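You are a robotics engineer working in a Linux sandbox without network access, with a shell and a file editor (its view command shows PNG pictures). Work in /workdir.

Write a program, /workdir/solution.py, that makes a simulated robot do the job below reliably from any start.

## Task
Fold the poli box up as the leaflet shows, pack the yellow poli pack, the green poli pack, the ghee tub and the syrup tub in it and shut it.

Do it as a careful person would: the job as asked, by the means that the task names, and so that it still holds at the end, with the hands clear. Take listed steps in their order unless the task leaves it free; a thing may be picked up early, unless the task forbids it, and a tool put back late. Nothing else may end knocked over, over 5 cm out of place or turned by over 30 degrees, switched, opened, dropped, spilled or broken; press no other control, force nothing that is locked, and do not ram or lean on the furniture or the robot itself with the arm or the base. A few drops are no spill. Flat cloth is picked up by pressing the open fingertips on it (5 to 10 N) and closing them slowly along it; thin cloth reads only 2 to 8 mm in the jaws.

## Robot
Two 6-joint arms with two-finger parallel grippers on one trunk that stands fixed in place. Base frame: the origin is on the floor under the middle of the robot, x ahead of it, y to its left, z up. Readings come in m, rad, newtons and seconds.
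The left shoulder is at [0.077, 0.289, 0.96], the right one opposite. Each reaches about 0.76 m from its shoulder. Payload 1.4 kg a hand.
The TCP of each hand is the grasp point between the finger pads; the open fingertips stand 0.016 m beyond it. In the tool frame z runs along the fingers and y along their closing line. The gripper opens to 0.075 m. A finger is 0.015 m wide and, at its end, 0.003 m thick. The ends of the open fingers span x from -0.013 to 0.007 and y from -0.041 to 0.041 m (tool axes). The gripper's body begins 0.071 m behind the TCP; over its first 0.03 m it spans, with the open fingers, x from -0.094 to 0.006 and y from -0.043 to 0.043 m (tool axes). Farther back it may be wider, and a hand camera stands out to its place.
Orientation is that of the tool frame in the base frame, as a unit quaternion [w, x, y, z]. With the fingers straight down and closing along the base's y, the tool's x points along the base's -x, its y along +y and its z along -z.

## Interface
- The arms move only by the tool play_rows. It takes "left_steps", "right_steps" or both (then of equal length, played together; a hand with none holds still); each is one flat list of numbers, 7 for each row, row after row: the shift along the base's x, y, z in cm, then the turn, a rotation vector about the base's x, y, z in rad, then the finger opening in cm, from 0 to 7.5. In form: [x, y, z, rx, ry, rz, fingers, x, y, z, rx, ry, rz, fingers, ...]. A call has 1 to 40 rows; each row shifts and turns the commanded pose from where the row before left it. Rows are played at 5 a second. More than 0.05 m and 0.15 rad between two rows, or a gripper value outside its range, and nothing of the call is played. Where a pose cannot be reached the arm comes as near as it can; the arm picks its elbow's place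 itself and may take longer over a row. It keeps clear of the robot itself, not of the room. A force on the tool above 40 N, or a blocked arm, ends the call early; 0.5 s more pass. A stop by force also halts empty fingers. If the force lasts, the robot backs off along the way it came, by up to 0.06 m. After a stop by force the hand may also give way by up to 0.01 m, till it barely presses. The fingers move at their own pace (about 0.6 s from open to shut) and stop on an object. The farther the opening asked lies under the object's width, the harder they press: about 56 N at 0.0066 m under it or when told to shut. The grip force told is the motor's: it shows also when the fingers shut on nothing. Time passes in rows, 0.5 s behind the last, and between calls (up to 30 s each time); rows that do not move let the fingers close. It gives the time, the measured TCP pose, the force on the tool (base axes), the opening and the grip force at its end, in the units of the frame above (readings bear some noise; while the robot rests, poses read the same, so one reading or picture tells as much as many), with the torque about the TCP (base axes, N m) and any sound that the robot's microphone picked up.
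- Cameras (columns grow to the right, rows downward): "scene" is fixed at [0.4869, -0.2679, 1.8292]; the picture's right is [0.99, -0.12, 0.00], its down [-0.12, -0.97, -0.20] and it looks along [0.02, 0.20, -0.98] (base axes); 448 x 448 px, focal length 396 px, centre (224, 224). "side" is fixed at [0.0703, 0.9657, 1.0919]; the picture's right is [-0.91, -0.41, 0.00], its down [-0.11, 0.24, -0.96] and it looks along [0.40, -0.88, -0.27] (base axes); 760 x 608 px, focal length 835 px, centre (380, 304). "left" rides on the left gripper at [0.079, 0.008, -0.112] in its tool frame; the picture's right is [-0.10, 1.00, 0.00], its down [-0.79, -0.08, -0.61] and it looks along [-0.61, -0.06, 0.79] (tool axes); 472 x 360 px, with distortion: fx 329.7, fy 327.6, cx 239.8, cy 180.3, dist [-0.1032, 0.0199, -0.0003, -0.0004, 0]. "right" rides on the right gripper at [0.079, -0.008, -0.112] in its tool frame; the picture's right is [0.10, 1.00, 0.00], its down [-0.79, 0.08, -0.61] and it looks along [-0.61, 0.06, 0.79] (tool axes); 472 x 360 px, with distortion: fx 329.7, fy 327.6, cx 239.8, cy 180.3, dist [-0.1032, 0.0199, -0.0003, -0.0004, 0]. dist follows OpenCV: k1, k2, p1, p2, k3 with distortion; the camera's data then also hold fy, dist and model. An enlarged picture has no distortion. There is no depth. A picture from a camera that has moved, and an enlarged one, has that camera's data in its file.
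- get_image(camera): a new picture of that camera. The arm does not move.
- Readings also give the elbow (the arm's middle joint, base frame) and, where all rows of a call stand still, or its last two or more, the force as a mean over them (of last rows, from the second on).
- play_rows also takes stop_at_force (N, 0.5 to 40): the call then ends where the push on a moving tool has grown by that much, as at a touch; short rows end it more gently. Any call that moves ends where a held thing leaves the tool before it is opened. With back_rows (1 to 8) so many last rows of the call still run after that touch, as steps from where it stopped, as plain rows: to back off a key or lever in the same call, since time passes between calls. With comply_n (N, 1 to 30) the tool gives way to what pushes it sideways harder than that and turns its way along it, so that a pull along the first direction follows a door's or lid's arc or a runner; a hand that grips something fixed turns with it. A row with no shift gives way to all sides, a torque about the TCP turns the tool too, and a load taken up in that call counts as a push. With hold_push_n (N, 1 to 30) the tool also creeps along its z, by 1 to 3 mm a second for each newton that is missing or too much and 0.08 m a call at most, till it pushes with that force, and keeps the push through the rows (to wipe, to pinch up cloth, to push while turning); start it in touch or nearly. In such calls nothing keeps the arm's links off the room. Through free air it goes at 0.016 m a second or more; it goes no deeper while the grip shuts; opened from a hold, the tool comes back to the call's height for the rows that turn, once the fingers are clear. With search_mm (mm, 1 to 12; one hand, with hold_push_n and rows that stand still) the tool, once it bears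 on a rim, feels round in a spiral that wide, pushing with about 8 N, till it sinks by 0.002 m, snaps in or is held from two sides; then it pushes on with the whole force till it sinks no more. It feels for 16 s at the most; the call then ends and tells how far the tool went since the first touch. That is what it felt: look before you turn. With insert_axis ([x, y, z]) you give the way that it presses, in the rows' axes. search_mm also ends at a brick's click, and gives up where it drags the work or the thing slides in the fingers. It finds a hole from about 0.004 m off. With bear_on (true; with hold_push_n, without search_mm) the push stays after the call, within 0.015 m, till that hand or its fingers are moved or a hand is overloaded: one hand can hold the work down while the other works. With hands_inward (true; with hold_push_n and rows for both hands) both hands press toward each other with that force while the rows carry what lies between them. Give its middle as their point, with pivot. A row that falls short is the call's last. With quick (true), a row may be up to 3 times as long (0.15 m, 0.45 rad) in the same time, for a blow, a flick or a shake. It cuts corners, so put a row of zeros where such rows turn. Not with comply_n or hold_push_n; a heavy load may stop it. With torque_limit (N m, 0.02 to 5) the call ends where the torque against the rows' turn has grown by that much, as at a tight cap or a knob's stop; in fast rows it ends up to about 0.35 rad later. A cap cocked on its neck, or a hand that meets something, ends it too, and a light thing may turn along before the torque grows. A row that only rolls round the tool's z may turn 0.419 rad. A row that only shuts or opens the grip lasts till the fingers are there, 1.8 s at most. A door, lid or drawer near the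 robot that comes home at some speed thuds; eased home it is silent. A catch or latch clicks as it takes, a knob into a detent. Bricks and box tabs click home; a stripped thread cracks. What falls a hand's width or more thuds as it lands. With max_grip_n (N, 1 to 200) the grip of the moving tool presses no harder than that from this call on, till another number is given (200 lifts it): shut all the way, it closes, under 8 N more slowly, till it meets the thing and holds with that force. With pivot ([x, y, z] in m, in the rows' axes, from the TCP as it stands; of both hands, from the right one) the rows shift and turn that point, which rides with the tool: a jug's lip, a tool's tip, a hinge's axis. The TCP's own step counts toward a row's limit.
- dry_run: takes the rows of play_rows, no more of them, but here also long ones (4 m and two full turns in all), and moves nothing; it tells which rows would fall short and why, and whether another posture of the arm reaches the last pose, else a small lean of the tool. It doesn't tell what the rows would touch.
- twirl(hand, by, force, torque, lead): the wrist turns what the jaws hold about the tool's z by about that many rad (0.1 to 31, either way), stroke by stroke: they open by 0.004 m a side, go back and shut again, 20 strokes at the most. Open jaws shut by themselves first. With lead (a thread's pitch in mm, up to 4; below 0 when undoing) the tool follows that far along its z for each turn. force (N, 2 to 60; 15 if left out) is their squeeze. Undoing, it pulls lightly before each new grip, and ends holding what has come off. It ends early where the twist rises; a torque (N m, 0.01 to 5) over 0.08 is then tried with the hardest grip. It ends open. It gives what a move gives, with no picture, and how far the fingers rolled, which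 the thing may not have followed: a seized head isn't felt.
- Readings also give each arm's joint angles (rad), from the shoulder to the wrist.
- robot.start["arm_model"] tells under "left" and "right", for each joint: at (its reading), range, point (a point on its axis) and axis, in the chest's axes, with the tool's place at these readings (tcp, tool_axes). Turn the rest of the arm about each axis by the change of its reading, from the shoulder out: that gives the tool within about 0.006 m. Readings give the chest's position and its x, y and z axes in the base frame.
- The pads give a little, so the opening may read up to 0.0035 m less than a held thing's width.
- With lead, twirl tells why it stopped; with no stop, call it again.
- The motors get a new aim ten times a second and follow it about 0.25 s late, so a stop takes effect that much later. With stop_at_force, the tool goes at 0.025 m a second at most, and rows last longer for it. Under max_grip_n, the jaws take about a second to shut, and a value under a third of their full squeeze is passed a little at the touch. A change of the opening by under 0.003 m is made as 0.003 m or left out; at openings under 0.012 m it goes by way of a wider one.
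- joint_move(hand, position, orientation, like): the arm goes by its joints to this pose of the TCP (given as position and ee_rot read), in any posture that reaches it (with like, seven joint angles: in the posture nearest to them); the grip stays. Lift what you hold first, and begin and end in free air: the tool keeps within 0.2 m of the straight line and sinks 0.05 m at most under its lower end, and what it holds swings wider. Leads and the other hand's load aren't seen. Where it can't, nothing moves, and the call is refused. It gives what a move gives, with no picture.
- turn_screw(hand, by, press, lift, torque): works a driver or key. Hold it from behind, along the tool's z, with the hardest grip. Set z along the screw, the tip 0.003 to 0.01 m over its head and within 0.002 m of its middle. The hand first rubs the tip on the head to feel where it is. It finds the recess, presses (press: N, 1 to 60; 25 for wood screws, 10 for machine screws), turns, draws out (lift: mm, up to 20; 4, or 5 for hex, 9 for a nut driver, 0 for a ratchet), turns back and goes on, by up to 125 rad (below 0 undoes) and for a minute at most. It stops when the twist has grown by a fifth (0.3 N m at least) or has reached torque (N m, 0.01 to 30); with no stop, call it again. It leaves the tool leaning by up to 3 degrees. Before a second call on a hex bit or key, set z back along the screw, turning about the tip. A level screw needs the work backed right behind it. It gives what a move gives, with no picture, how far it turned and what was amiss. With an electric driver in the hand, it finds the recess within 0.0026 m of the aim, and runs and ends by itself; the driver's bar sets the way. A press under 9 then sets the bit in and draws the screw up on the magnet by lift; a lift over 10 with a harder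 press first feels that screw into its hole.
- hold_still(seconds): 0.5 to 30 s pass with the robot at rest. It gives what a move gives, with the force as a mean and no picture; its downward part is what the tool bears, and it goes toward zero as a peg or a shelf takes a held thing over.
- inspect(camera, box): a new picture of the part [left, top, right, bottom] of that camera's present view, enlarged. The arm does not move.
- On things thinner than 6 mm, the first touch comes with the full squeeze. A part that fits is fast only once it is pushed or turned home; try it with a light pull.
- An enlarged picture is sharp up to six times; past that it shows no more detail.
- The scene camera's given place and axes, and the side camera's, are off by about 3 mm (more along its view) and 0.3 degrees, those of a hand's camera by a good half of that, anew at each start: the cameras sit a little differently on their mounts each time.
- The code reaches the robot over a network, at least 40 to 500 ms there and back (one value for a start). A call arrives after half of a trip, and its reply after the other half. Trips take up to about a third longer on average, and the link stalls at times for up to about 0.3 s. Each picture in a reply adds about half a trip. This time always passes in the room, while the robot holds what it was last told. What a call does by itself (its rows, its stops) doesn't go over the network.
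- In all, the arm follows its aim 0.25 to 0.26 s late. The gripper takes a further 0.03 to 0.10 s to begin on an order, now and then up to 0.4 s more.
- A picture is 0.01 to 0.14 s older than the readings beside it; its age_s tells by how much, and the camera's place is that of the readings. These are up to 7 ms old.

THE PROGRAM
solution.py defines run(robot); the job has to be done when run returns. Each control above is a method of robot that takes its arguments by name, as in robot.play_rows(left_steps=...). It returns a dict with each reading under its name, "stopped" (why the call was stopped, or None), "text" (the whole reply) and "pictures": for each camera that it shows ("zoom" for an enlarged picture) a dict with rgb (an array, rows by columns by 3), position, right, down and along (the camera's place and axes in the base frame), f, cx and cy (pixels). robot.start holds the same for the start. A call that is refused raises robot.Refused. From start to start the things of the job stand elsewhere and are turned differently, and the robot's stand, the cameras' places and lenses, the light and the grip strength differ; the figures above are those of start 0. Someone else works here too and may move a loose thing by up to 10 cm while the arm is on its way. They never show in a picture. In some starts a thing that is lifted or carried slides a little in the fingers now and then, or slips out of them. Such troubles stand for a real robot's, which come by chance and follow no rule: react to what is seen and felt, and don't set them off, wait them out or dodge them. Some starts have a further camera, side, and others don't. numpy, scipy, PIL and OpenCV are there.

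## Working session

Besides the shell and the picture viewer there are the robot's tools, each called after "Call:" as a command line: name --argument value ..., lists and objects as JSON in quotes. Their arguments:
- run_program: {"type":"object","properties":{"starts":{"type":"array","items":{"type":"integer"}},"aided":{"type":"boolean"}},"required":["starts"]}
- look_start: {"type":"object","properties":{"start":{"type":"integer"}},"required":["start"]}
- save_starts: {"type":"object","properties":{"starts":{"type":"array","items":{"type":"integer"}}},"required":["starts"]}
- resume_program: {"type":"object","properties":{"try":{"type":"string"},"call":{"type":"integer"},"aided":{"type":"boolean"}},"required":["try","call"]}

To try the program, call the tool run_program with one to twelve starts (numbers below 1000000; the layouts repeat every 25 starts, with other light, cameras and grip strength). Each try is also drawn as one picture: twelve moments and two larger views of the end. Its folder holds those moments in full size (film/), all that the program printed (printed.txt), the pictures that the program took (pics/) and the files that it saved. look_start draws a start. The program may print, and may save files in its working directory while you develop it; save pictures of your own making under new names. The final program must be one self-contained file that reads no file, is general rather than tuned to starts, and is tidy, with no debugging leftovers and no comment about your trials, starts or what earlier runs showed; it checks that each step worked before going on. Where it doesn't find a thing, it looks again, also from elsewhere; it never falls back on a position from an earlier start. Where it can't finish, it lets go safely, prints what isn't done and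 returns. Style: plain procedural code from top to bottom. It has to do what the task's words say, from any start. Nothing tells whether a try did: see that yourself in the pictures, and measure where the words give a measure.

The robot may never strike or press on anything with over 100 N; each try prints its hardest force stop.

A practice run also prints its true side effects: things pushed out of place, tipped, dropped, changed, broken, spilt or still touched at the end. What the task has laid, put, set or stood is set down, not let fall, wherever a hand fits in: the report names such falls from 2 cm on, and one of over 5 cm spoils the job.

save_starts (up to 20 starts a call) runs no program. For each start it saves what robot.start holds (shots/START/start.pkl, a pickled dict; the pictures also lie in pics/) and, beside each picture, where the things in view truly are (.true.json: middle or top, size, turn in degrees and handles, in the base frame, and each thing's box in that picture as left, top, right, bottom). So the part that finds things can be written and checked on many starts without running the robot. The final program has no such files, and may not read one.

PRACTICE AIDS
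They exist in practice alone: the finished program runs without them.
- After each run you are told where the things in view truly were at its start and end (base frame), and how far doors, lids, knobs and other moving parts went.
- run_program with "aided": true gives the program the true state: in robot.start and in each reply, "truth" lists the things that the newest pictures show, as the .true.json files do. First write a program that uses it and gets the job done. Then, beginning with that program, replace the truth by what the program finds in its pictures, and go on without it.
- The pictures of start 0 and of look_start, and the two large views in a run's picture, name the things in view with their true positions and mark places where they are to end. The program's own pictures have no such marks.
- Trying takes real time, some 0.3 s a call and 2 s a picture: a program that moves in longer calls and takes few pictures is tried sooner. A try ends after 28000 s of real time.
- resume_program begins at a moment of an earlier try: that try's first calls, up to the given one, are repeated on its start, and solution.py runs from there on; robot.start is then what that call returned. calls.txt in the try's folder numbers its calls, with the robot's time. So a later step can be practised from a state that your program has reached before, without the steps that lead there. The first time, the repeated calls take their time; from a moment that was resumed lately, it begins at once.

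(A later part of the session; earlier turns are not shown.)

```bash
cd /workdir; cat dev/10_geom.py dev/20_arm.py
```

```text
import re

import cv2
import numpy as np
from scipy import ndimage, sparse
from scipy.sparse.csgraph import dijkstra
from scipy.spatial.transform import Rotation

MM = 0.001
HANDS = ("left", "right")
EX, EY, EZ = np.eye(3)
TABLE = 0.74
DOWN = np.diag([-1.0, 1.0, -1.0])
S = {}  # all that is known of the robot and the room


class Trouble(Exception):
    """The job cannot go on."""


class Setback(Exception):
    """A step has gone wrong, and may be tried again."""


# ---------------------------------------------------------------- geometry

def unit(v):
    return np.asarray(v, float) / np.linalg.norm(v)


def rot(v):
    return cv2.Rodrigues(np.asarray(v, float))[0]


def turn(axis, degrees):
    return rot(np.asarray(axis, float) * (degrees * np.pi / 180))


def cross(a, b):
    return a[..., [1, 2, 0]] * b[..., [2, 0, 1]] - a[..., [2, 0, 1]] * b[..., [1, 2, 0]]


def rotvec(R):
    return Rotation.from_matrix(R).as_rotvec()


def from_quat(q):
    return Rotation.from_quat([q[1], q[2], q[3], q[0]]).as_matrix()


# ---------------------------------------------------------------- the blank
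# Box frame: X across, Y from the front wall to the lid, Z up from the table; lengths in mm.

CARD = 3.0


def mirrored(points):
    return [(-x, y) for x, y in points[::-1]]


def both_halves(points):
    return points + mirrored(points)


SIDE = [(91.5, -94), (139.6, -94), (139.6, 94), (91.5, 94)]
FRONT_EAR = [(94.8, -93.3), (94.8, -153), (127.5, -153), (137.7, -133), (137.7, -93.3)]
BACK_EAR = [(137.7, 93.3), (137.7, 128.5), (127.5, 148.3), (94.8, 148.3), (94.8, 93.3)]
WING = [(87, 151), (95, 153), (103, 158.5), (111, 167), (119, 179.5), (127, 195), (127, 305.4), (87, 321)]
# name: parent, point on the crease, axis of folding, outline (anticlockwise)
PANELS = {
    "base": (None, (0, 96.5), -EX, both_halves([(91.5, -96.5), (91.5, 96.5)])),
    "left side": ("base", (-91.5, 0), EY, mirrored(SIDE)),
    "right side": ("base", (91.5, 0), -EY, SIDE),
    "left front ear": ("left side", (0, -93.3), -EX, mirrored(FRONT_EAR)),
    "right front ear": ("right side", (0, -93.3), -EX, FRONT_EAR),
    "left back ear": ("left side", (0, 93.3), EX, mirrored(BACK_EAR)),
    "right back ear": ("right side", (0, 93.3), EX, BACK_EAR),
    "front wall": ("base", (0, -96.5), -EX, both_halves([(92.9, -144.5), (92.9, -96.5)])),
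    "wall top": ("front wall", (0, -144.5), -EX, both_halves([(88.6, -151.5), (89, -144.5)])),
    "inner wall": ("wall top", (0, -151.5), -EX, both_halves(
        [(32.5, -198), (34, -201), (66, -201), (67.5, -198), (85.8, -198), (88.6, -151.5)])),
    "back wall": ("base", (0, 96.5), EX, both_halves([(91.5, 96.5), (91.5, 144.6)])),
    "lid": ("back wall", (0, 144.6), EX, both_halves([(87, 144.6), (87, 327.6)])),
    "left lid wing": ("lid", (-87, 0), EY, mirrored(WING)),
    "right lid wing": ("lid", (87, 0), -EY, WING),
    "lid flap": ("lid", (0, 327.6), EX, both_halves([(82, 327.6), (70.6, 367.5)])),
}
SIDES, WINGS = ("left side", "right side"), ("left lid wing", "right lid wing")
EARS = [name for name in PANELS if name.endswith("ear")]
FRONT, BACK = ("front wall", "wall top", "inner wall"), ("back wall", "lid")
SLOTS = [[(x - 18.5, -92.7), (x - 18.5, -88), (x + 18.5, -88), (x + 18.5, -92.7)] for x in (-50.5, 50.5)]


def panel_frames(angles):
    """For each panel (R, t), which takes its points from the flat blank to the folded box."""
    frames = {}
    for name, (parent, point, axis, _) in PANELS.items():
        R, t = frames.get(parent, (np.eye(3), np.zeros(3)))
        M, p = turn(axis, angles[name]), np.array([*point, CARD / 2])
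        p[1] *= -1 if name == "base" and angles[name] < 0 else 1  # the base tips over its back crease or its front one
        frames[name] = (R @ M, R @ (p - M @ p) + t)
    return frames


def to_world(points, box=None):
    x, y, z, yaw = S["box"] if box is None else box
    return np.asarray(points, float) * MM @ rot(EZ * yaw).T + [x, y, z]


def to_box(points):
    return (np.asarray(points, float) - S["box"][:3]) @ box_axes() / MM


def box_axes():
    return rot(EZ * S["box"][3])


def along_outline(outline, step):
    """Points along a polygon and the outward normals there."""
    points, normals = [], []
    outline = np.array(outline, float)
    for a, b in zip(outline, np.roll(outline, -1, 0)):
        length = np.linalg.norm(b - a)
        if length > 6:
            n = max(1, int(length / step))
            points += [a + (b - a) * (k + 0.5) / n for k in range(n)]
            normals += [np.array([b[1] - a[1], a[0] - b[0]]) / length] * n
    return np.array(points), np.array(normals)


def within(outline, points):
    shape = np.array(outline, np.float32)
    return np.array([cv2.pointPolygonTest(shape, (float(x), float(y)), False) >= 0 for x, y in points])


def flat_edges():
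    """Points and normals along the cut edges of the flat blank."""
    points, normals = [], []
    for _, _, _, outline in PANELS.values():
        p, n = along_outline(outline, 4)
        free = ~np.any([within(panel[3], p + n) for panel in PANELS.values()], 0)
        points.append(p[free])
        normals.append(n[free])
    for slot in SLOTS:
        p, n = along_outline(slot, 2)
        points.append(p)
        normals.append(n)
    points, normals = np.vstack(points), np.vstack(normals)
    return np.c_[points, np.full(len(points), CARD)], np.c_[normals, np.zeros(len(points))]


# ---------------------------------------------------------------- the arms
# A pose is (place of the TCP, tool axes, opening in mm, force and moment that the tool exerts), all as they truly are.

JOINTS = [0, 1, 3, 4, 5, 6]
TIP = 16.0  # mm from the TCP to the fingertips
UPPER_ARM, FOREARM, WRIST_LENGTH, ELBOW_OFFSET = 0.264, 0.2523, 0.074, 0.24
WRIST = np.array([-0.044, 0.0, -0.1663])  # where the last two axes meet, in the tool frame
LINK_WEIGHTS = np.array([0.0, 13.7, 9.8, 4.4, 3.9, 6.9])
STIFFNESS = np.array([80.0, 80.0, 80.0, 10.0, 10.0, 10.0])
FRICTION = np.radians(0.22)  # how far a joint trails its command
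LOAD_FLEX = np.radians([0, 0.01, 0.1, 0.6, 0.6, 0])  # how far a link gives beyond its motor, per N m
NO_LOAD = np.zeros(6)
# An arm's errors: joint offsets, joint flex per N m, shift and turn of the camera on the hand, tilt and shift of the foot.
AS_READ = np.zeros(23)
ARM_GUESS = np.r_[np.radians([0, -0.15, 0.2, 0, 0, 0, 0, 0.05, 0.03, 0.62, 0.9, 0]), 0, 0, 0.001, 0, 0, 0, 0, -0.012, 0, 0, 0.001]
ARM_DOUBT = np.r_[np.radians([0.45, 0.25, 0.35, 2, 1.5, 2, 1e-3, 0.02, 0.08, 0.12, 0.2, 1e-3]),
                  0.001, 0.0013, 0.0025, 0.002, 0.002, 0.002, 0.004, 0.004, 0.007, 0.003, 0.002]


def mount(hand, cal):
    """The place and axes of an arm's foot, and the sense in which its upright joints turn."""
    cal = S["cal"][hand] if cal is None else cal
    return S["feet"][hand][0] + cal[20:], rot([cal[18], cal[19], 0]), S["feet"][hand][1]


def forward(hand, q, cal=None):
    """The tool's place and axes, and the joints' points and axes, at one or many sets of joint angles."""
    foot, M, side = mount(hand, cal)
    ahead, left, up = M.T
    yaw, lean, bend, pitch, sway, roll = np.moveaxis(q, -1, 0)[..., None]
    h, a = np.cos(yaw) * ahead + np.sin(side * yaw) * left, np.cos(yaw) * left - np.sin(side * yaw) * ahead
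    pitch = lean + bend + pitch
    upper, fore, d = (np.sin(t) * h + np.cos(t) * up for t in (lean, lean + bend - ELBOW_OFFSET, pitch))
    n = np.sin(pitch) * up - np.cos(pitch) * h
    z = np.sin(sway) * d + side * np.cos(sway) * a
    y = np.sin(sway) * a - side * np.cos(sway) * d
    c, s = np.cos(roll), np.sin(side * roll)
    R = np.stack([s * y - c * n, c * y + s * n, z], -1)
    points = foot + np.cumsum(np.stack([0 * h, 0.02 * h, UPPER_ARM * upper, FOREARM * fore, WRIST_LENGTH * d, 0 * h], -2), -2)
    return points[..., 5, :] - R @ WRIST, R, points, np.stack([side * up + 0 * h, a, a, a, -side * n, side * z], -2)


def inverse(hand, p, R, cal=None):
    """Joint angles for one or many tool poses, and the room (rad) left to the joints' ends."""
    foot, M, side = mount(hand, cal)
    wrist, R = (p + R @ WRIST - foot) @ M, M.T @ R
    z, h = R[..., 2], wrist * [1, 1, 0]
    h /= np.linalg.norm(h, axis=-1, keepdims=True)
    a = cross(EZ, h)
    pitch = np.arctan2((z * h).sum(-1), z[..., 2]) % (2 * np.pi)
    d = np.sin(pitch)[..., None] * h + np.cos(pitch)[..., None] * EZ
    v = wrist - WRIST_LENGTH * d - 0.02 * h
    span = np.linalg.norm(v, axis=-1)
    lean = np.arctan2((v * h).sum(-1), v[..., 2]) - np.arccos(
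        np.clip((span ** 2 + UPPER_ARM ** 2 - FOREARM ** 2) / (2 * span * UPPER_ARM), -1, 1))
    bend = np.arccos(np.clip((span ** 2 - UPPER_ARM ** 2 - FOREARM ** 2) / (2 * UPPER_ARM * FOREARM), -1, 1))
    n = cross(d, a)
    roll = np.arctan2((R[..., 1] * n).sum(-1), -(R[..., 0] * n).sum(-1))
    q = np.stack([side * np.arctan2(h[..., 1], h[..., 0]), lean, bend + ELBOW_OFFSET, pitch - lean - bend - ELBOW_OFFSET,
                  np.pi / 2 - side * np.arcsin(np.clip((z * a).sum(-1), -1, 1)), side * roll], -1)
    return q, np.minimum(joint_room(hand, q - (S["cal"][hand] if cal is None else cal)[:6]), (UPPER_ARM + FOREARM - span) * 8)


def joint_room(hand, q):
    return np.minimum(q - S["ranges"][hand][:, 0], S["ranges"][hand][:, 1] - q).min(-1)


def jacobian(hand, q):
    p, _, points, axes = forward(hand, q)
    return np.concatenate([cross(axes, p[..., None, :] - points), axes], -1)


def joint_errors(hand, q, load=NO_LOAD, cal=None):
    """By how much the joints truly stand beyond their readings."""
    cal = S["cal"][hand] if cal is None else cal
    p, R, points, axes = forward(hand, q, cal)
    centres = np.vstack([(points[:4] + points[1:5]) / 2, points[5] + np.outer([0.035, 0.065], R[:, 2])])
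    moments = np.cumsum((centres * LINK_WEIGHTS[:, None])[::-1], 0)[::-1]
    weights = np.cumsum(LINK_WEIGHTS[::-1])[::-1]
    torques = (np.cross(moments - points * weights[:, None], -EZ) * axes).sum(1)
    return cal[:6] + cal[6:12] * torques - LOAD_FLEX * (np.c_[np.cross(axes, p - points), axes] @ load)


def joints(hand):
    return np.array(S["reply"][hand + "_joint angles"])[JOINTS]


def read_pose(hand):
    return np.array(S["reply"][hand + "_position"]), from_quat(S["reply"][hand + "_ee_rot"])


def gap(hand):
    return S["reply"][hand + "_finger_gap"] / MM


def felt(hand):
    """The force and moment that the tool exerts, from how far the joints stay behind their commands."""
    q = joints(hand)
    J = jacobian(hand, q)
    torques = STIFFNESS * (inverse(hand, *S["sent"][hand], AS_READ)[0] - q - S["lead"][hand])
    scale = np.diag([1, 1, 1, 0.05, 0.05, 0.05]) * 20
    A = J @ scale / (STIFFNESS * FRICTION)[:, None]
    return scale @ np.linalg.solve(A.T @ A + np.eye(6), A.T @ (torques / (STIFFNESS * FRICTION)))


def true_pose(hand):
    q = joints(hand)
    return forward(hand, q + joint_errors(hand, q, felt(hand)))[:2]


def rebase(hand):
    """Take up the robot's own view that the hand is commanded to where it stands."""
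    S["sent"][hand], S["lead"][hand] = read_pose(hand), np.zeros(6)
    S["aim"][hand] = (*true_pose(hand), S["aim"].get(hand, (0, 0, 75.0))[2], NO_LOAD)
    S["unsure"].add(hand)


def begin(robot):
    start = robot.start
    S.update(robot=robot, reply=start, feet={}, ranges={}, cal={"scene": np.zeros(6)}, aim={}, sent={}, lead={}, unsure=set(),
             clicks=0, alarms=0, room={}, paper={}, sights=[], angles=dict.fromkeys(PANELS, 0.0), goods={}, packed=[], quarters=(0, 1, 3))
    for hand in HANDS:
        model = start["arm_model"][hand]
        S["feet"][hand] = np.add(start["chest position"], [*model["point"][0][:2], 0]), model["axis"][0][2]
        S["ranges"][hand] = np.array(model["range"])[JOINTS]
        S["cal"][hand] = ARM_GUESS.copy()
        rebase(hand)


def between(a, b, s):
    """The pose at the fraction s of the way from a to b."""
    return a[0] + (b[0] - a[0]) * s, rot(rotvec(b[1] @ a[1].T) * s) @ a[1], a[2] + (b[2] - a[2]) * s, a[3] + (b[3] - a[3]) * s


def line(a, b, step=35.0, rows=1):
    """Rows from pose a to pose b, at most step mm apart."""
    angle = np.linalg.norm(rotvec(b[1] @ a[1].T))
    n = int(np.ceil(max(rows, np.linalg.norm(b[0] - a[0]) / (step * MM), angle / min(0.12, step * 0.012),
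                        np.linalg.norm(b[3][:3] - a[3][:3]) / 1.5)))
    return [between(a, b, (k + 1) / n) for k in range(n)]


def rows_for(hand, poses):
    """The rows that take a hand through poses, allowing for its errors, its softness and its friction."""
    (p0, R0), rows = S["sent"][hand], []
    q = inverse(hand, *S["aim"][hand][:2])[0]
    for p, R, opening, load in poses:
        before, q = q, inverse(hand, p, R)[0]
        S["lead"][hand] = np.clip(S["lead"][hand] + 2 * (q - before), -FRICTION, FRICTION)
        command = q - joint_errors(hand, q, load) + jacobian(hand, q) @ load / STIFFNESS + S["lead"][hand]
        p, R = forward(hand, np.clip(command, S["ranges"][hand][:, 0] + [0, 0, 0.3, 0, 0, 0], S["ranges"][hand][:, 1]), AS_READ)[:2]
        shift, spin = p - p0, rotvec(R @ R0.T)
        shift *= min(1.0, 0.049 / (np.linalg.norm(shift) + 1e-9))
        spin *= min(1.0, 0.148 / (np.linalg.norm(spin) + 1e-9))
        rows += [*(shift * 100), *spin, np.clip(opening / 10, 0, 7.5)]
        p0, R0 = p0 + shift, rot(spin) @ R0
    S["sent"][hand], S["aim"][hand] = (p0, R0), poses[-1]
    return [float(v) for v in rows]


def play(paths, carrying=False, **options):
    """Move the hands through poses, one a row. A move that is cut short is a setback."""
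    count, first = max(len(path) for path in paths.values()), 0
    while first < count:
        rows = range(first, min(first + 40, count))
        steps = {hand + "_steps": rows_for(hand, [path[min(k, len(path) - 1)] for k in rows]) for hand, path in paths.items()}
        reply = S["reply"] = S["robot"].play_rows(**steps, **options)
        S["clicks"] += sum(line.count("click") for line in reply["text"].splitlines() if line.startswith("heard"))
        first += len(rows)
        if reply["stopped"] or "hand out of reach" in reply["text"]:
            for hand in paths:
                rebase(hand)
            row = re.search(r"stopped in row (\d+).*left the tool", reply["text"])
            short = np.array(re.findall(r"short by ([\d.]+) m and ([\d.]+) rad", reply["text"]), float)
            if row and not carrying:
                first = rows[0] + int(row[1])
            elif reply["stopped"] or not len(short) or (short > [0.005, 0.07]).any():
                raise Setback(reply["stopped"] or "a pose was out of reach")


def move(hand, *poses, step=35.0, rows=1, **options):
    path, last = [], S["aim"][hand]
    for pose in poses:
        path += line(last, pose, step, rows)
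        last = pose
    play({hand: path}, **options)


def tool(point, axes, opening, at=(0, 0, TIP), force=(0, 0, 0), moment=(0, 0, 0)):
    """The pose that has the tool's point `at` (mm) at `point` and exerts a force there; all else in the box frame."""
    B, arm = box_axes(), axes @ np.asarray(at, float)
    load = np.r_[B @ force, B @ (cross(arm * MM, np.asarray(force)) + moment)]
    return to_world(np.asarray(point, float) - arm), B @ axes, float(opening), load


def heading(hand, p):
    v = p - S["feet"][hand][0]
    return np.degrees(np.arctan2(v[1], v[0]))


def pose_at(hand, q, opening):
    return (*forward(hand, q)[:2], opening, NO_LOAD)


def swing(hand, q0, q1, opening):
    """Rows that turn the joints evenly from q0 to q1."""
    way = np.linalg.norm(forward(hand, q0)[0] - forward(hand, q1)[0])
    n = int(np.ceil(max(way / 0.03, np.abs(q1 - q0).sum() / 0.16, np.abs(q1 - q0).max() / 0.1, 1)))
    return [pose_at(hand, q0 + (q1 - q0) * (k + 1) / n, opening) for k in range(n)]


def raised(pose, height):
    return pose[0] + EZ * max(0.0, TABLE + height * MM - pose[0][2]), pose[1], pose[2], NO_LOAD
```

```bash
cd /workdir; cat dev/25_plan.py dev/30_see.py
```

```text
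# ---------------------------------------------------------------- keeping clear
# The arms are modelled as balls, obstacles as convex solids (A, b), which hold the points x with A x <= b.

# x, y, z and radius in the tool frame (mm); a finger's y counts from its pad
FINGER_BALLS = np.array([
    (-1, 2, 11, 5), (3, 3, -2, 5), (-17, 3, -1, 6), (2, 5, -20, 7), (-31, 5, -19, 8), (0, 7, -40, 9), (-24, 7, -42, 12),
    (-48, 7, -36, 10), (-70, 8, -52, 11), (-88, 9, -58, 11), (-6, 11, -60, 14)], float)
HAND_BALLS = np.array([
    (-10, 30, -80, 20), (-10, -30, -80, 20), (-80, 32, -76, 22), (-80, -32, -76, 22), (-44, 24, -80, 24), (-44, -24, -80, 24),
    (-44, 0, -118, 33), (-74, 0, -98, 20), (88, 0, -113, 24), (48, 0, -119, 12), (12, 0, -124, 12)], float)
RADII = MM * np.r_[FINGER_BALLS[:, 3], FINGER_BALLS[:, 3], HAND_BALLS[:, 3], 35, 42, 50, 36, 36, 36, 42, 58, 58, [42] * 5]
UPPER = -5  # the last balls are the upper arm's
TIP_BALLS = [0, len(FINGER_BALLS)]
BIG_BALLS = np.r_[TIP_BALLS, 6, 6 + len(FINGER_BALLS), np.flatnonzero(RADII > 0.0125)]
FRONT_BALLS = np.arange(2 * len(FINGER_BALLS) + len(HAND_BALLS))
PARKED = np.array([-0.5, -0.55, 1.28, 1.45, np.pi / 2, 0.0])


def other(hand):
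    return HANDS[1 - HANDS.index(hand)]


def block(centre, axes, half):
    A = np.vstack([axes.T, -axes.T])
    return A, A @ centre + np.r_[half, half]


SHELF = block(np.array([0.06, 0, 0.841]), np.eye(3), [0.12, 0.438, 0.063])


def slab(name, frames):
    """A panel of the box as an obstacle."""
    outline = cv2.convexHull(np.array(PANELS[name][3], np.float32))[:, 0].astype(float)
    sides = np.roll(outline, -1, 0) - outline
    A = np.vstack([np.c_[sides[:, 1], -sides[:, 0], 0 * sides[:, 0]] / np.linalg.norm(sides, axis=1)[:, None], EZ, -EZ])
    b = np.r_[(A[:-2, :2] * outline).sum(1), CARD, 0] * MM
    R, t = frames[name]
    A = A @ (box_axes() @ R).T
    return A, b + A @ to_world(t)


def panels(skip=(), **changes):
    """The raised panels as obstacles."""
    frames = panel_frames({**S["angles"], **changes})
    return [slab(name, frames) for name, (R, t) in frames.items() if name not in skip and (R[2, 2] < 0.99 or t[2] > 8)]


def sweeping(states, touched=(), skip=()):
    """The panels as obstacles that change from pose to pose; the fingers may meet those that are touched."""
    frames = [panel_frames({**S["angles"], **state}) for state in states]
    raised = [name for name in PANELS if name not in skip and any(f[name][0][2, 2] < 0.99 or f[name][1][2] > 8 for f in frames)]
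    slabs = {name: [np.array(a) for a in zip(*(slab(name, f) for f in frames))] for name in raised}
    return [(A, b, 2 * len(FINGER_BALLS) * (name in touched)) for name, (A, b) in slabs.items()]


def balls(hand, q, opening, cal=None):
    """The middles of the arm's balls, at one or many sets of joint angles."""
    p, R, points, axes = forward(hand, q, cal)
    finger = FINGER_BALLS[:, :3] + np.asarray(opening, float)[..., None, None] / 2 * EY
    local = np.concatenate([finger, finger * [1, -1, 1], HAND_BALLS[:, :3] + 0 * finger[..., :1, :]], -2) * MM
    elbow, knuckle, wrist = (points[..., k, :] for k in (2, 3, 4))
    above = cross(knuckle - elbow, axes[..., 1, :]) / FOREARM
    links = [wrist, wrist - S["feet"][hand][1] * 0.066 * axes[..., 4, :], knuckle + 0.15 * (wrist - knuckle)]
    links += [knuckle + (elbow - knuckle) * s + max(0.018, 0.04 * s * (s < 1)) * above for s in (0.15, 0.3, 0.45, 0.6, 0.8, 1)]
    links += [elbow + (points[..., 1, :] - elbow) * s for s in (0.15, 0.4, 0.65, 0.9, 1.15)]
    return np.concatenate([p[..., None, :] + local @ np.swapaxes(R, -1, -2), np.stack(links, -2)], -2)


def distance(middles, solid):
    A, b, first = (*solid, 0)[:3]
    return ((A @ middles[..., first:UPPER, :].swapaxes(-1, -2) - b[..., None]).max(-2) - RADII[first:UPPER]).min(-1)


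def squares(a, b):
    """The squared distances between two sets of points."""
    return (a * a).sum(-1)[..., None] + (b * b).sum(-1)[..., None, :] - 2 * a @ b.swapaxes(-1, -2)


def stacked(paths):
    return [np.array([[pose[k] for pose in path] for path in paths]) for k in range(4)]


def assess(hand, p, R, opening, load, solids):
    """For paths of equal length: the least clearance (mm), and the balls as they stand and as they are commanded."""
    q, room = inverse(hand, p, R)
    loaded_q = q + (jacobian(hand, q) @ load[..., None])[..., 0] / STIFFNESS
    command = loaded_q - S["cal"][hand][:6]
    room = np.minimum(room, joint_room(hand, command))
    middles, sent = balls(hand, q, opening), balls(hand, command, opening, AS_READ)
    height, index = middles[..., 2] - RADII - TABLE, cells(middles)
    own = np.sqrt(squares(middles[..., UPPER + 1:, :], middles[..., FRONT_BALLS, :]).min(-2))
    gaps = [(room - 0.03) * 0.25, (room > 0.03) - 0.5, 2 * (0.1 - np.linalg.norm(forward(hand, loaded_q)[0] - p, axis=-1)),
            np.delete(height, TIP_BALLS, -1).min(-1) + 0.012, (own - RADII[FRONT_BALLS]).min(-1) - 0.05,
            np.where(height < 0.006, 2 * S["top"][index] * MM - 0.01, 1).min(-1),
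            np.maximum(S["clutter"][index] * MM - RADII, height - 0.11).min(-1), distance(sent, SHELF) - 0.012]
    gaps += [distance(middles, solid) for solid in (SHELF, *S["room"].values(), *solids)]
    return np.min([g.min(1) for g in gaps], 0) / MM, np.stack([middles, sent], 2).reshape(len(p), -1, len(RADII), 3)


def apart(one, many):
    """The least distance (mm) between the balls of one path and those of each of many paths."""
    a, b = (np.float32(middles[..., BIG_BALLS, :] - [0.4, 0, TABLE]) for middles in (one, many))
    d = np.sqrt(np.abs(squares(a, b.reshape(-1, 3)).min(0))) - RADII[BIG_BALLS, None].astype(np.float32)
    return (d.min(0).reshape(b.shape[:-1]) - RADII[BIG_BALLS]).min((1, 2)) / MM


def rank(options, solids, least=0, enough=20):
    """Options are (cost, hand, path, details). Gives those that are clear, best first, with merit and balls."""
    ranked = []
    for hand in HANDS:
        own = [option for option in options if option[1] == hand]
        if own:
            gaps, middles = assess(hand, *stacked([option[2] for option in own]), solids)
            ranked += [(min(g, enough) - option[0], option, m) for g, m, option in zip(gaps, middles, own) if g > least]
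    return sorted(ranked, key=lambda entry: -entry[0])


def choose(works, holds):
    """The best pair of ranked options, one for each hand, in which the arms keep apart and the blank does not spin."""
    best = (-np.inf, None, None)
    for hand in HANDS:
        partners = [entry for entry in holds if entry[1][1] != hand]
        if not partners:
            continue
        merits, middles = np.array([entry[0] for entry in partners]), np.array([entry[2] for entry in partners])
        for merit, option, own in [entry for entry in works if entry[1][1] == hand][:40]:
            twist = np.abs([cross(p - middles[:, 0, 0], load[:3])[:, 2] + load[5] for p, _, _, load in option[2]]).max(0)
            total = merit + merits - 40 * np.maximum(twist - 0.2, 0)
            fit = np.flatnonzero((twist < 0.5) & (total + 30 > best[0]))[:250]
            if len(fit):
                gaps = apart(own[2 * partners[0][1][3][2]:], middles[fit])
                total = np.where(gaps > 4, total[fit] + np.minimum(gaps, 30), -np.inf)
                if total.max() > best[0]:
                    best = total.max(), option, partners[fit[total.argmax()]][1]
    return best


def plan(works, obstacles, holds=None, hold_obstacles=(), *shapes):
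    """The merit of the best way to do a job, and its options for the working hand and for the holding one.

    A job is the options and obstacles for the working hand, a function that gives the options for the holding
    hand, that hand's obstacles, and then the shapes through which the box passes.
    """
    ranked = rank(works, [*obstacles, tray_solid()])
    if not ranked or (elbow_room("box", S["box"][None], swept(shapes), None, shapes) if shapes else footing("box", S["box"][None])) < 3:
        return -np.inf, None, None
    return choose(ranked, rank(holds(), [*hold_obstacles, tray_solid()])) if holds else (ranked[0][0] + 50, ranked[0][1], None)


def standing(hand):
    p, R, opening, _ = S["aim"][hand]
    return balls(hand, inverse(hand, p, R)[0], opening)[None, None]


def travel(hand, pose, height=90, thing=None, **options):
    """Go up, across by the joints, and down to a pose, by the lowest way that is clear, if the thing is still there."""
    start, rng = S["aim"][hand], np.random.default_rng(0)
    low, high = S["ranges"][hand].T + S["cal"][hand][:6] + [[0.04, 0.04, 0.42, 0.04, 0.04, 0.04], [-0.04] * 6]
    solids = [SHELF, *S["room"].values(), *(panels() if "box" in S else [])]
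    lifts, best = height + np.array([0, 50, 110, 170]), (-np.inf, None)
    for k in range(300):
        ends = lifts[[k // 3] * 2] if k < 12 else rng.choice(lifts, 2)
        q0, q1 = (np.clip(inverse(hand, *raised(a, lift)[:2])[0], low, high) for a, lift in zip((start, pose), ends))
        middle = (q0 + q1) / 2
        via = (middle, middle - [0, 0.35, 0, -0.2, 0, 0], (middle + PARKED) / 2)[k % 3] + rng.normal(0, 0.3, 6) * (k >= 12)
        via = np.clip(via, low + 0.06, high - 0.06)
        across = swing(hand, q0, via, pose[2]) + swing(hand, via, q1, pose[2])
        p, R, opening, _ = (a[0] for a in stacked([across]))
        middles = balls(hand, inverse(hand, p, R)[0], opening)
        gaps = [distance(middles, solid).min() for solid in solids] + [(middles[..., 2] - RADII).min() - TABLE - 0.025]
        gaps += [(p @ A.T - b).max(-1).min() - 0.045 for A, b in solids if options.get("carrying")]
        clear = min(min(gaps) / MM, apart(middles, standing(other(hand)))[0], 25)
        if clear > best[0] + 2:
            best = clear, line(start, pose_at(hand, q0, start[2])) + across
        if best[0] > 22 - k / 12:
            break
    if best[0] < 5:
        print("tight travel", hand, best[0])
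    if thing:
        play({hand: best[1]})
        make_sure(thing)
    play({hand: best[1] * (not thing) + line(best[1][-1], pose, 25)}, **options)


def park(hand):
    """Lift the hand and put it out of the way."""
    goal = pose_at(hand, PARKED, S["aim"][hand][2])
    if np.linalg.norm(goal[0] - S["aim"][hand][0]) > MM:
        travel(hand, goal, 130)
    p, R = S["sent"][hand]
    if hand in S["unsure"] or np.linalg.norm(p - read_pose(hand)[0]) > 0.012:
        S["reply"] = S["robot"].joint_move(hand=hand, position=p.tolist(), like=S["reply"][hand + "_joint angles"],
                                           orientation=np.roll(Rotation.from_matrix(R).as_quat(), 1).tolist())
        S["unsure"].discard(hand)


def let_go():
    """From whatever state: take off all load, open the fingers, draw them back and park the hands."""
    for _ in range(4):
        try:
            for hand in sorted(HANDS, key=lambda hand: -S["aim"][hand][0][2]):
                p, R, opening, _ = S["aim"][hand]
                if p[2] < TABLE + 0.3:
                    move(hand, (p, R, opening, NO_LOAD), max_grip_n=200)
                    opening = opening if gap(hand) < 1 else gap(hand) + 12
                    play({hand: [(p, R, opening, NO_LOAD)] * 3})
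                    back = p + (EZ - 3 * R[:, 2]) * 0.01
                    if inverse(hand, back, R)[1] > 0.03:
                        move(hand, (back, R, opening, NO_LOAD), step=10)
                park(hand)
            return
        except Setback as reason:
            print("while drawing back:", reason)
    raise Trouble("the hands cannot get clear")


def retract():
    """Draw both hands up from where they start, and turn them aside."""
    paths = {}
    for hand in HANDS:
        high = np.r_[joints(hand)[0], PARKED[1:]]
        paths[hand] = swing(hand, joints(hand), high, 75.0) + swing(hand, high, PARKED, 75.0)
    play(paths)
    for hand in HANDS:
        park(hand)

# ---------------------------------------------------------------- pictures

def camera_of(picture):
    cam = dict(picture)
    cam["position"] = np.array(picture["position"], float)
    cam["axes"] = Rotation.from_matrix(np.array([picture[k] for k in ("right", "down", "along")], float).T).as_matrix()
    return cam


def moved(cam, M, t):
    return dict(cam, position=M @ cam["position"] + t, axes=M @ cam["axes"])


def nudged(cam, v):
    """The camera shifted and turned by v, in its own axes."""
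    return dict(cam, position=cam["position"] + cam["axes"] @ v[:3], axes=cam["axes"] @ rot(v[3:]))


def project(cam, points):
    """Pixel indices of points; those far outside the view land outside the picture."""
    d = (points - cam["position"]) @ cam["axes"]
    depth = np.maximum(d[..., 2], 0.005)
    x, y = d[..., 0] / depth, d[..., 1] / depth
    if cam.get("dist") is not None:
        r2 = np.minimum(x * x + y * y, 1.6)
        gain = 1 + cam["dist"][0] * r2 + cam["dist"][1] * r2 * r2
        x, y = x * gain, y * gain
    return np.stack([cam["f"] * x + cam["cx"] - 0.5, cam.get("fy", cam["f"]) * y + cam["cy"] - 0.5], -1)


def sample(image, uv):
    return ndimage.map_coordinates(image, [uv[..., 1], uv[..., 0]], order=1)


def gripper_parts(opening):
    """Corners (tool frame, mm) of convex pieces that make up the gripper."""
    parts = []
    for s in (-1, 1):
        g = opening / 2
        parts.append([(x, s * (g + y), z) for x, y, z in (
            (-8, 0, 16), (6, 0, 16), (-8, 3, 16), (6, 3, 16), (-56, 0, -37), (-56, 16, -37),
            (8, 0, -71), (8, 26, -71), (-94, 0, -71), (-94, 26, -71), (-94, 0, -58), (-94, 26, -58))])
    parts.append([(x, y, z) for x in (-94, 8) for y in (-52, 52) for z in (-71, -100)])
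    return [np.array(part, float) for part in parts]


def paint(mask, cam, corners):
    """Mark what a convex thing covers in a picture."""
    points = np.vstack([np.linspace(a, b, 4) for a in corners for b in corners])
    points = points[(points - cam["position"]) @ cam["axes"][:, 2] > 0.012]
    if len(points) > 2:
        hull = cv2.convexHull(np.clip(project(cam, points), -3000, 3000).astype(np.int32))
        cv2.fillConvexPoly(mask, hull, 1)


def hand_picture(hand):
    """A picture of a hand's camera, placed by the readings, with its own fingers masked."""
    cam = camera_of(S["robot"].get_image(camera=hand)["pictures"][hand])
    p, R = read_pose(hand)
    mask = np.zeros(cam["rgb"].shape[:2], np.uint8)
    for part in gripper_parts(gap(hand)):
        paint(mask, cam, p + part * MM @ R.T)
    cam.update(hand=hand, q=joints(hand), tool=(p, R), hidden=cv2.dilate(mask, np.ones((15, 15))) > 0)
    return cam


def corrected(cam, cal=None):
    """A camera put where it truly is."""
    if "hand" in cam:
        cal = S["cal"][cam["hand"]] if cal is None else cal
        p0, R0 = cam["tool"]
        p1, R1 = forward(cam["hand"], cam["q"] + joint_errors(cam["hand"], cam["q"], cal=cal), cal)[:2]
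        return nudged(moved(cam, R1 @ R0.T, p1 - R1 @ R0.T @ p0), cal[12:18])
    return nudged(cam, S["cal"]["scene"] if cal is None else cal)


def scene_picture(points=None):
    """A picture of the scene camera, enlarged to the given points."""
    if points is None:
        cam = camera_of(S["robot"].get_image(camera="scene")["pictures"]["scene"])
    else:
        uv = project(S["scene"], points)
        size = S["scene"]["rgb"].shape[0]
        half = int(np.clip((uv.max(0) - uv.min(0)).max() / 2 + 6, size / 12, size / 2))
        u, v = np.clip((uv.max(0) + uv.min(0)) / 2, half, size - half).astype(int).tolist()
        reply = S["robot"].inspect(camera="scene", box=[u - half, v - half, u + half, v + half])
        cam = camera_of(reply["pictures"]["zoom"])
    return dict(cam, hidden=robot_mask(cam))


def slopes(cam, blur=0.8):
    """The gradient of the logarithm of the blue channel, in which card stands out against wood."""
    gy, gx = np.gradient(ndimage.gaussian_filter(np.log(cam["rgb"][..., 2].astype(np.float32) + 20), blur))
    gx[cam["hidden"]] = gy[cam["hidden"]] = 0
    return gx, gy


PLAN = (0.0, -0.8, 0.003, 334, 534)  # the table plan: x and y of its corner, m a cell, cells along x and y


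def plan_points(z):
    x, y = np.meshgrid(np.arange(PLAN[3]), np.arange(PLAN[4]), indexing="ij")
    return np.stack([PLAN[0] + x * PLAN[2], PLAN[1] + y * PLAN[2], np.full(x.shape, z)], -1)


def plan_view(cam, z):
    """The picture laid on the level plane at height z."""
    uv = project(cam, plan_points(z)).astype(np.float32)
    return cv2.remap(np.ascontiguousarray(cam["rgb"]), uv[..., 0], uv[..., 1], cv2.INTER_LINEAR).astype(np.float32)


def find_blank(cam, table):
    """Search the whole table for the flat blank's outline. Gives its pose and how well it fits."""
    view = plan_view(cam, table + CARD * MM)
    pale = ndimage.gaussian_filter(np.log((view[..., 2] + 8) / (view[..., 0] + 8)) + 0.4 * np.log(view[..., 1] + 8), 0.7)
    dark = ndimage.binary_dilation(view.max(2) < 40, iterations=1)
    gx, gy = np.gradient(pale)
    weight = ~dark / np.sqrt(gx ** 2 + gy ** 2 + 0.04 ** 2)
    gx, gy = (np.pad(g * weight, 140).astype(np.float32) for g in (gx, gy))
    points, normals = flat_edges()
    best = (-1.0, None)
    for degrees in np.arange(-180, 180, 2.0):
        M = turn(EZ, degrees)
        cells, n = np.round(points @ M.T * MM / PLAN[2]).astype(int) + 140, normals @ M.T
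        score = 0
        for g, k in ((gx, 0), (gy, 1)):
            kernel = np.zeros((281, 281), np.float32)
            np.add.at(kernel, (cells[:, 0], cells[:, 1]), -n[:, k])
            score = score + cv2.matchTemplate(g, kernel, cv2.TM_CCORR)
        i, j = np.unravel_index(score.argmax(), score.shape)
        if score[i, j] > best[0]:
            best = score[i, j], np.array([PLAN[0] + i * PLAN[2], PLAN[1] + j * PLAN[2], table, np.radians(degrees)])
    return best[1], best[0] / len(points)
```

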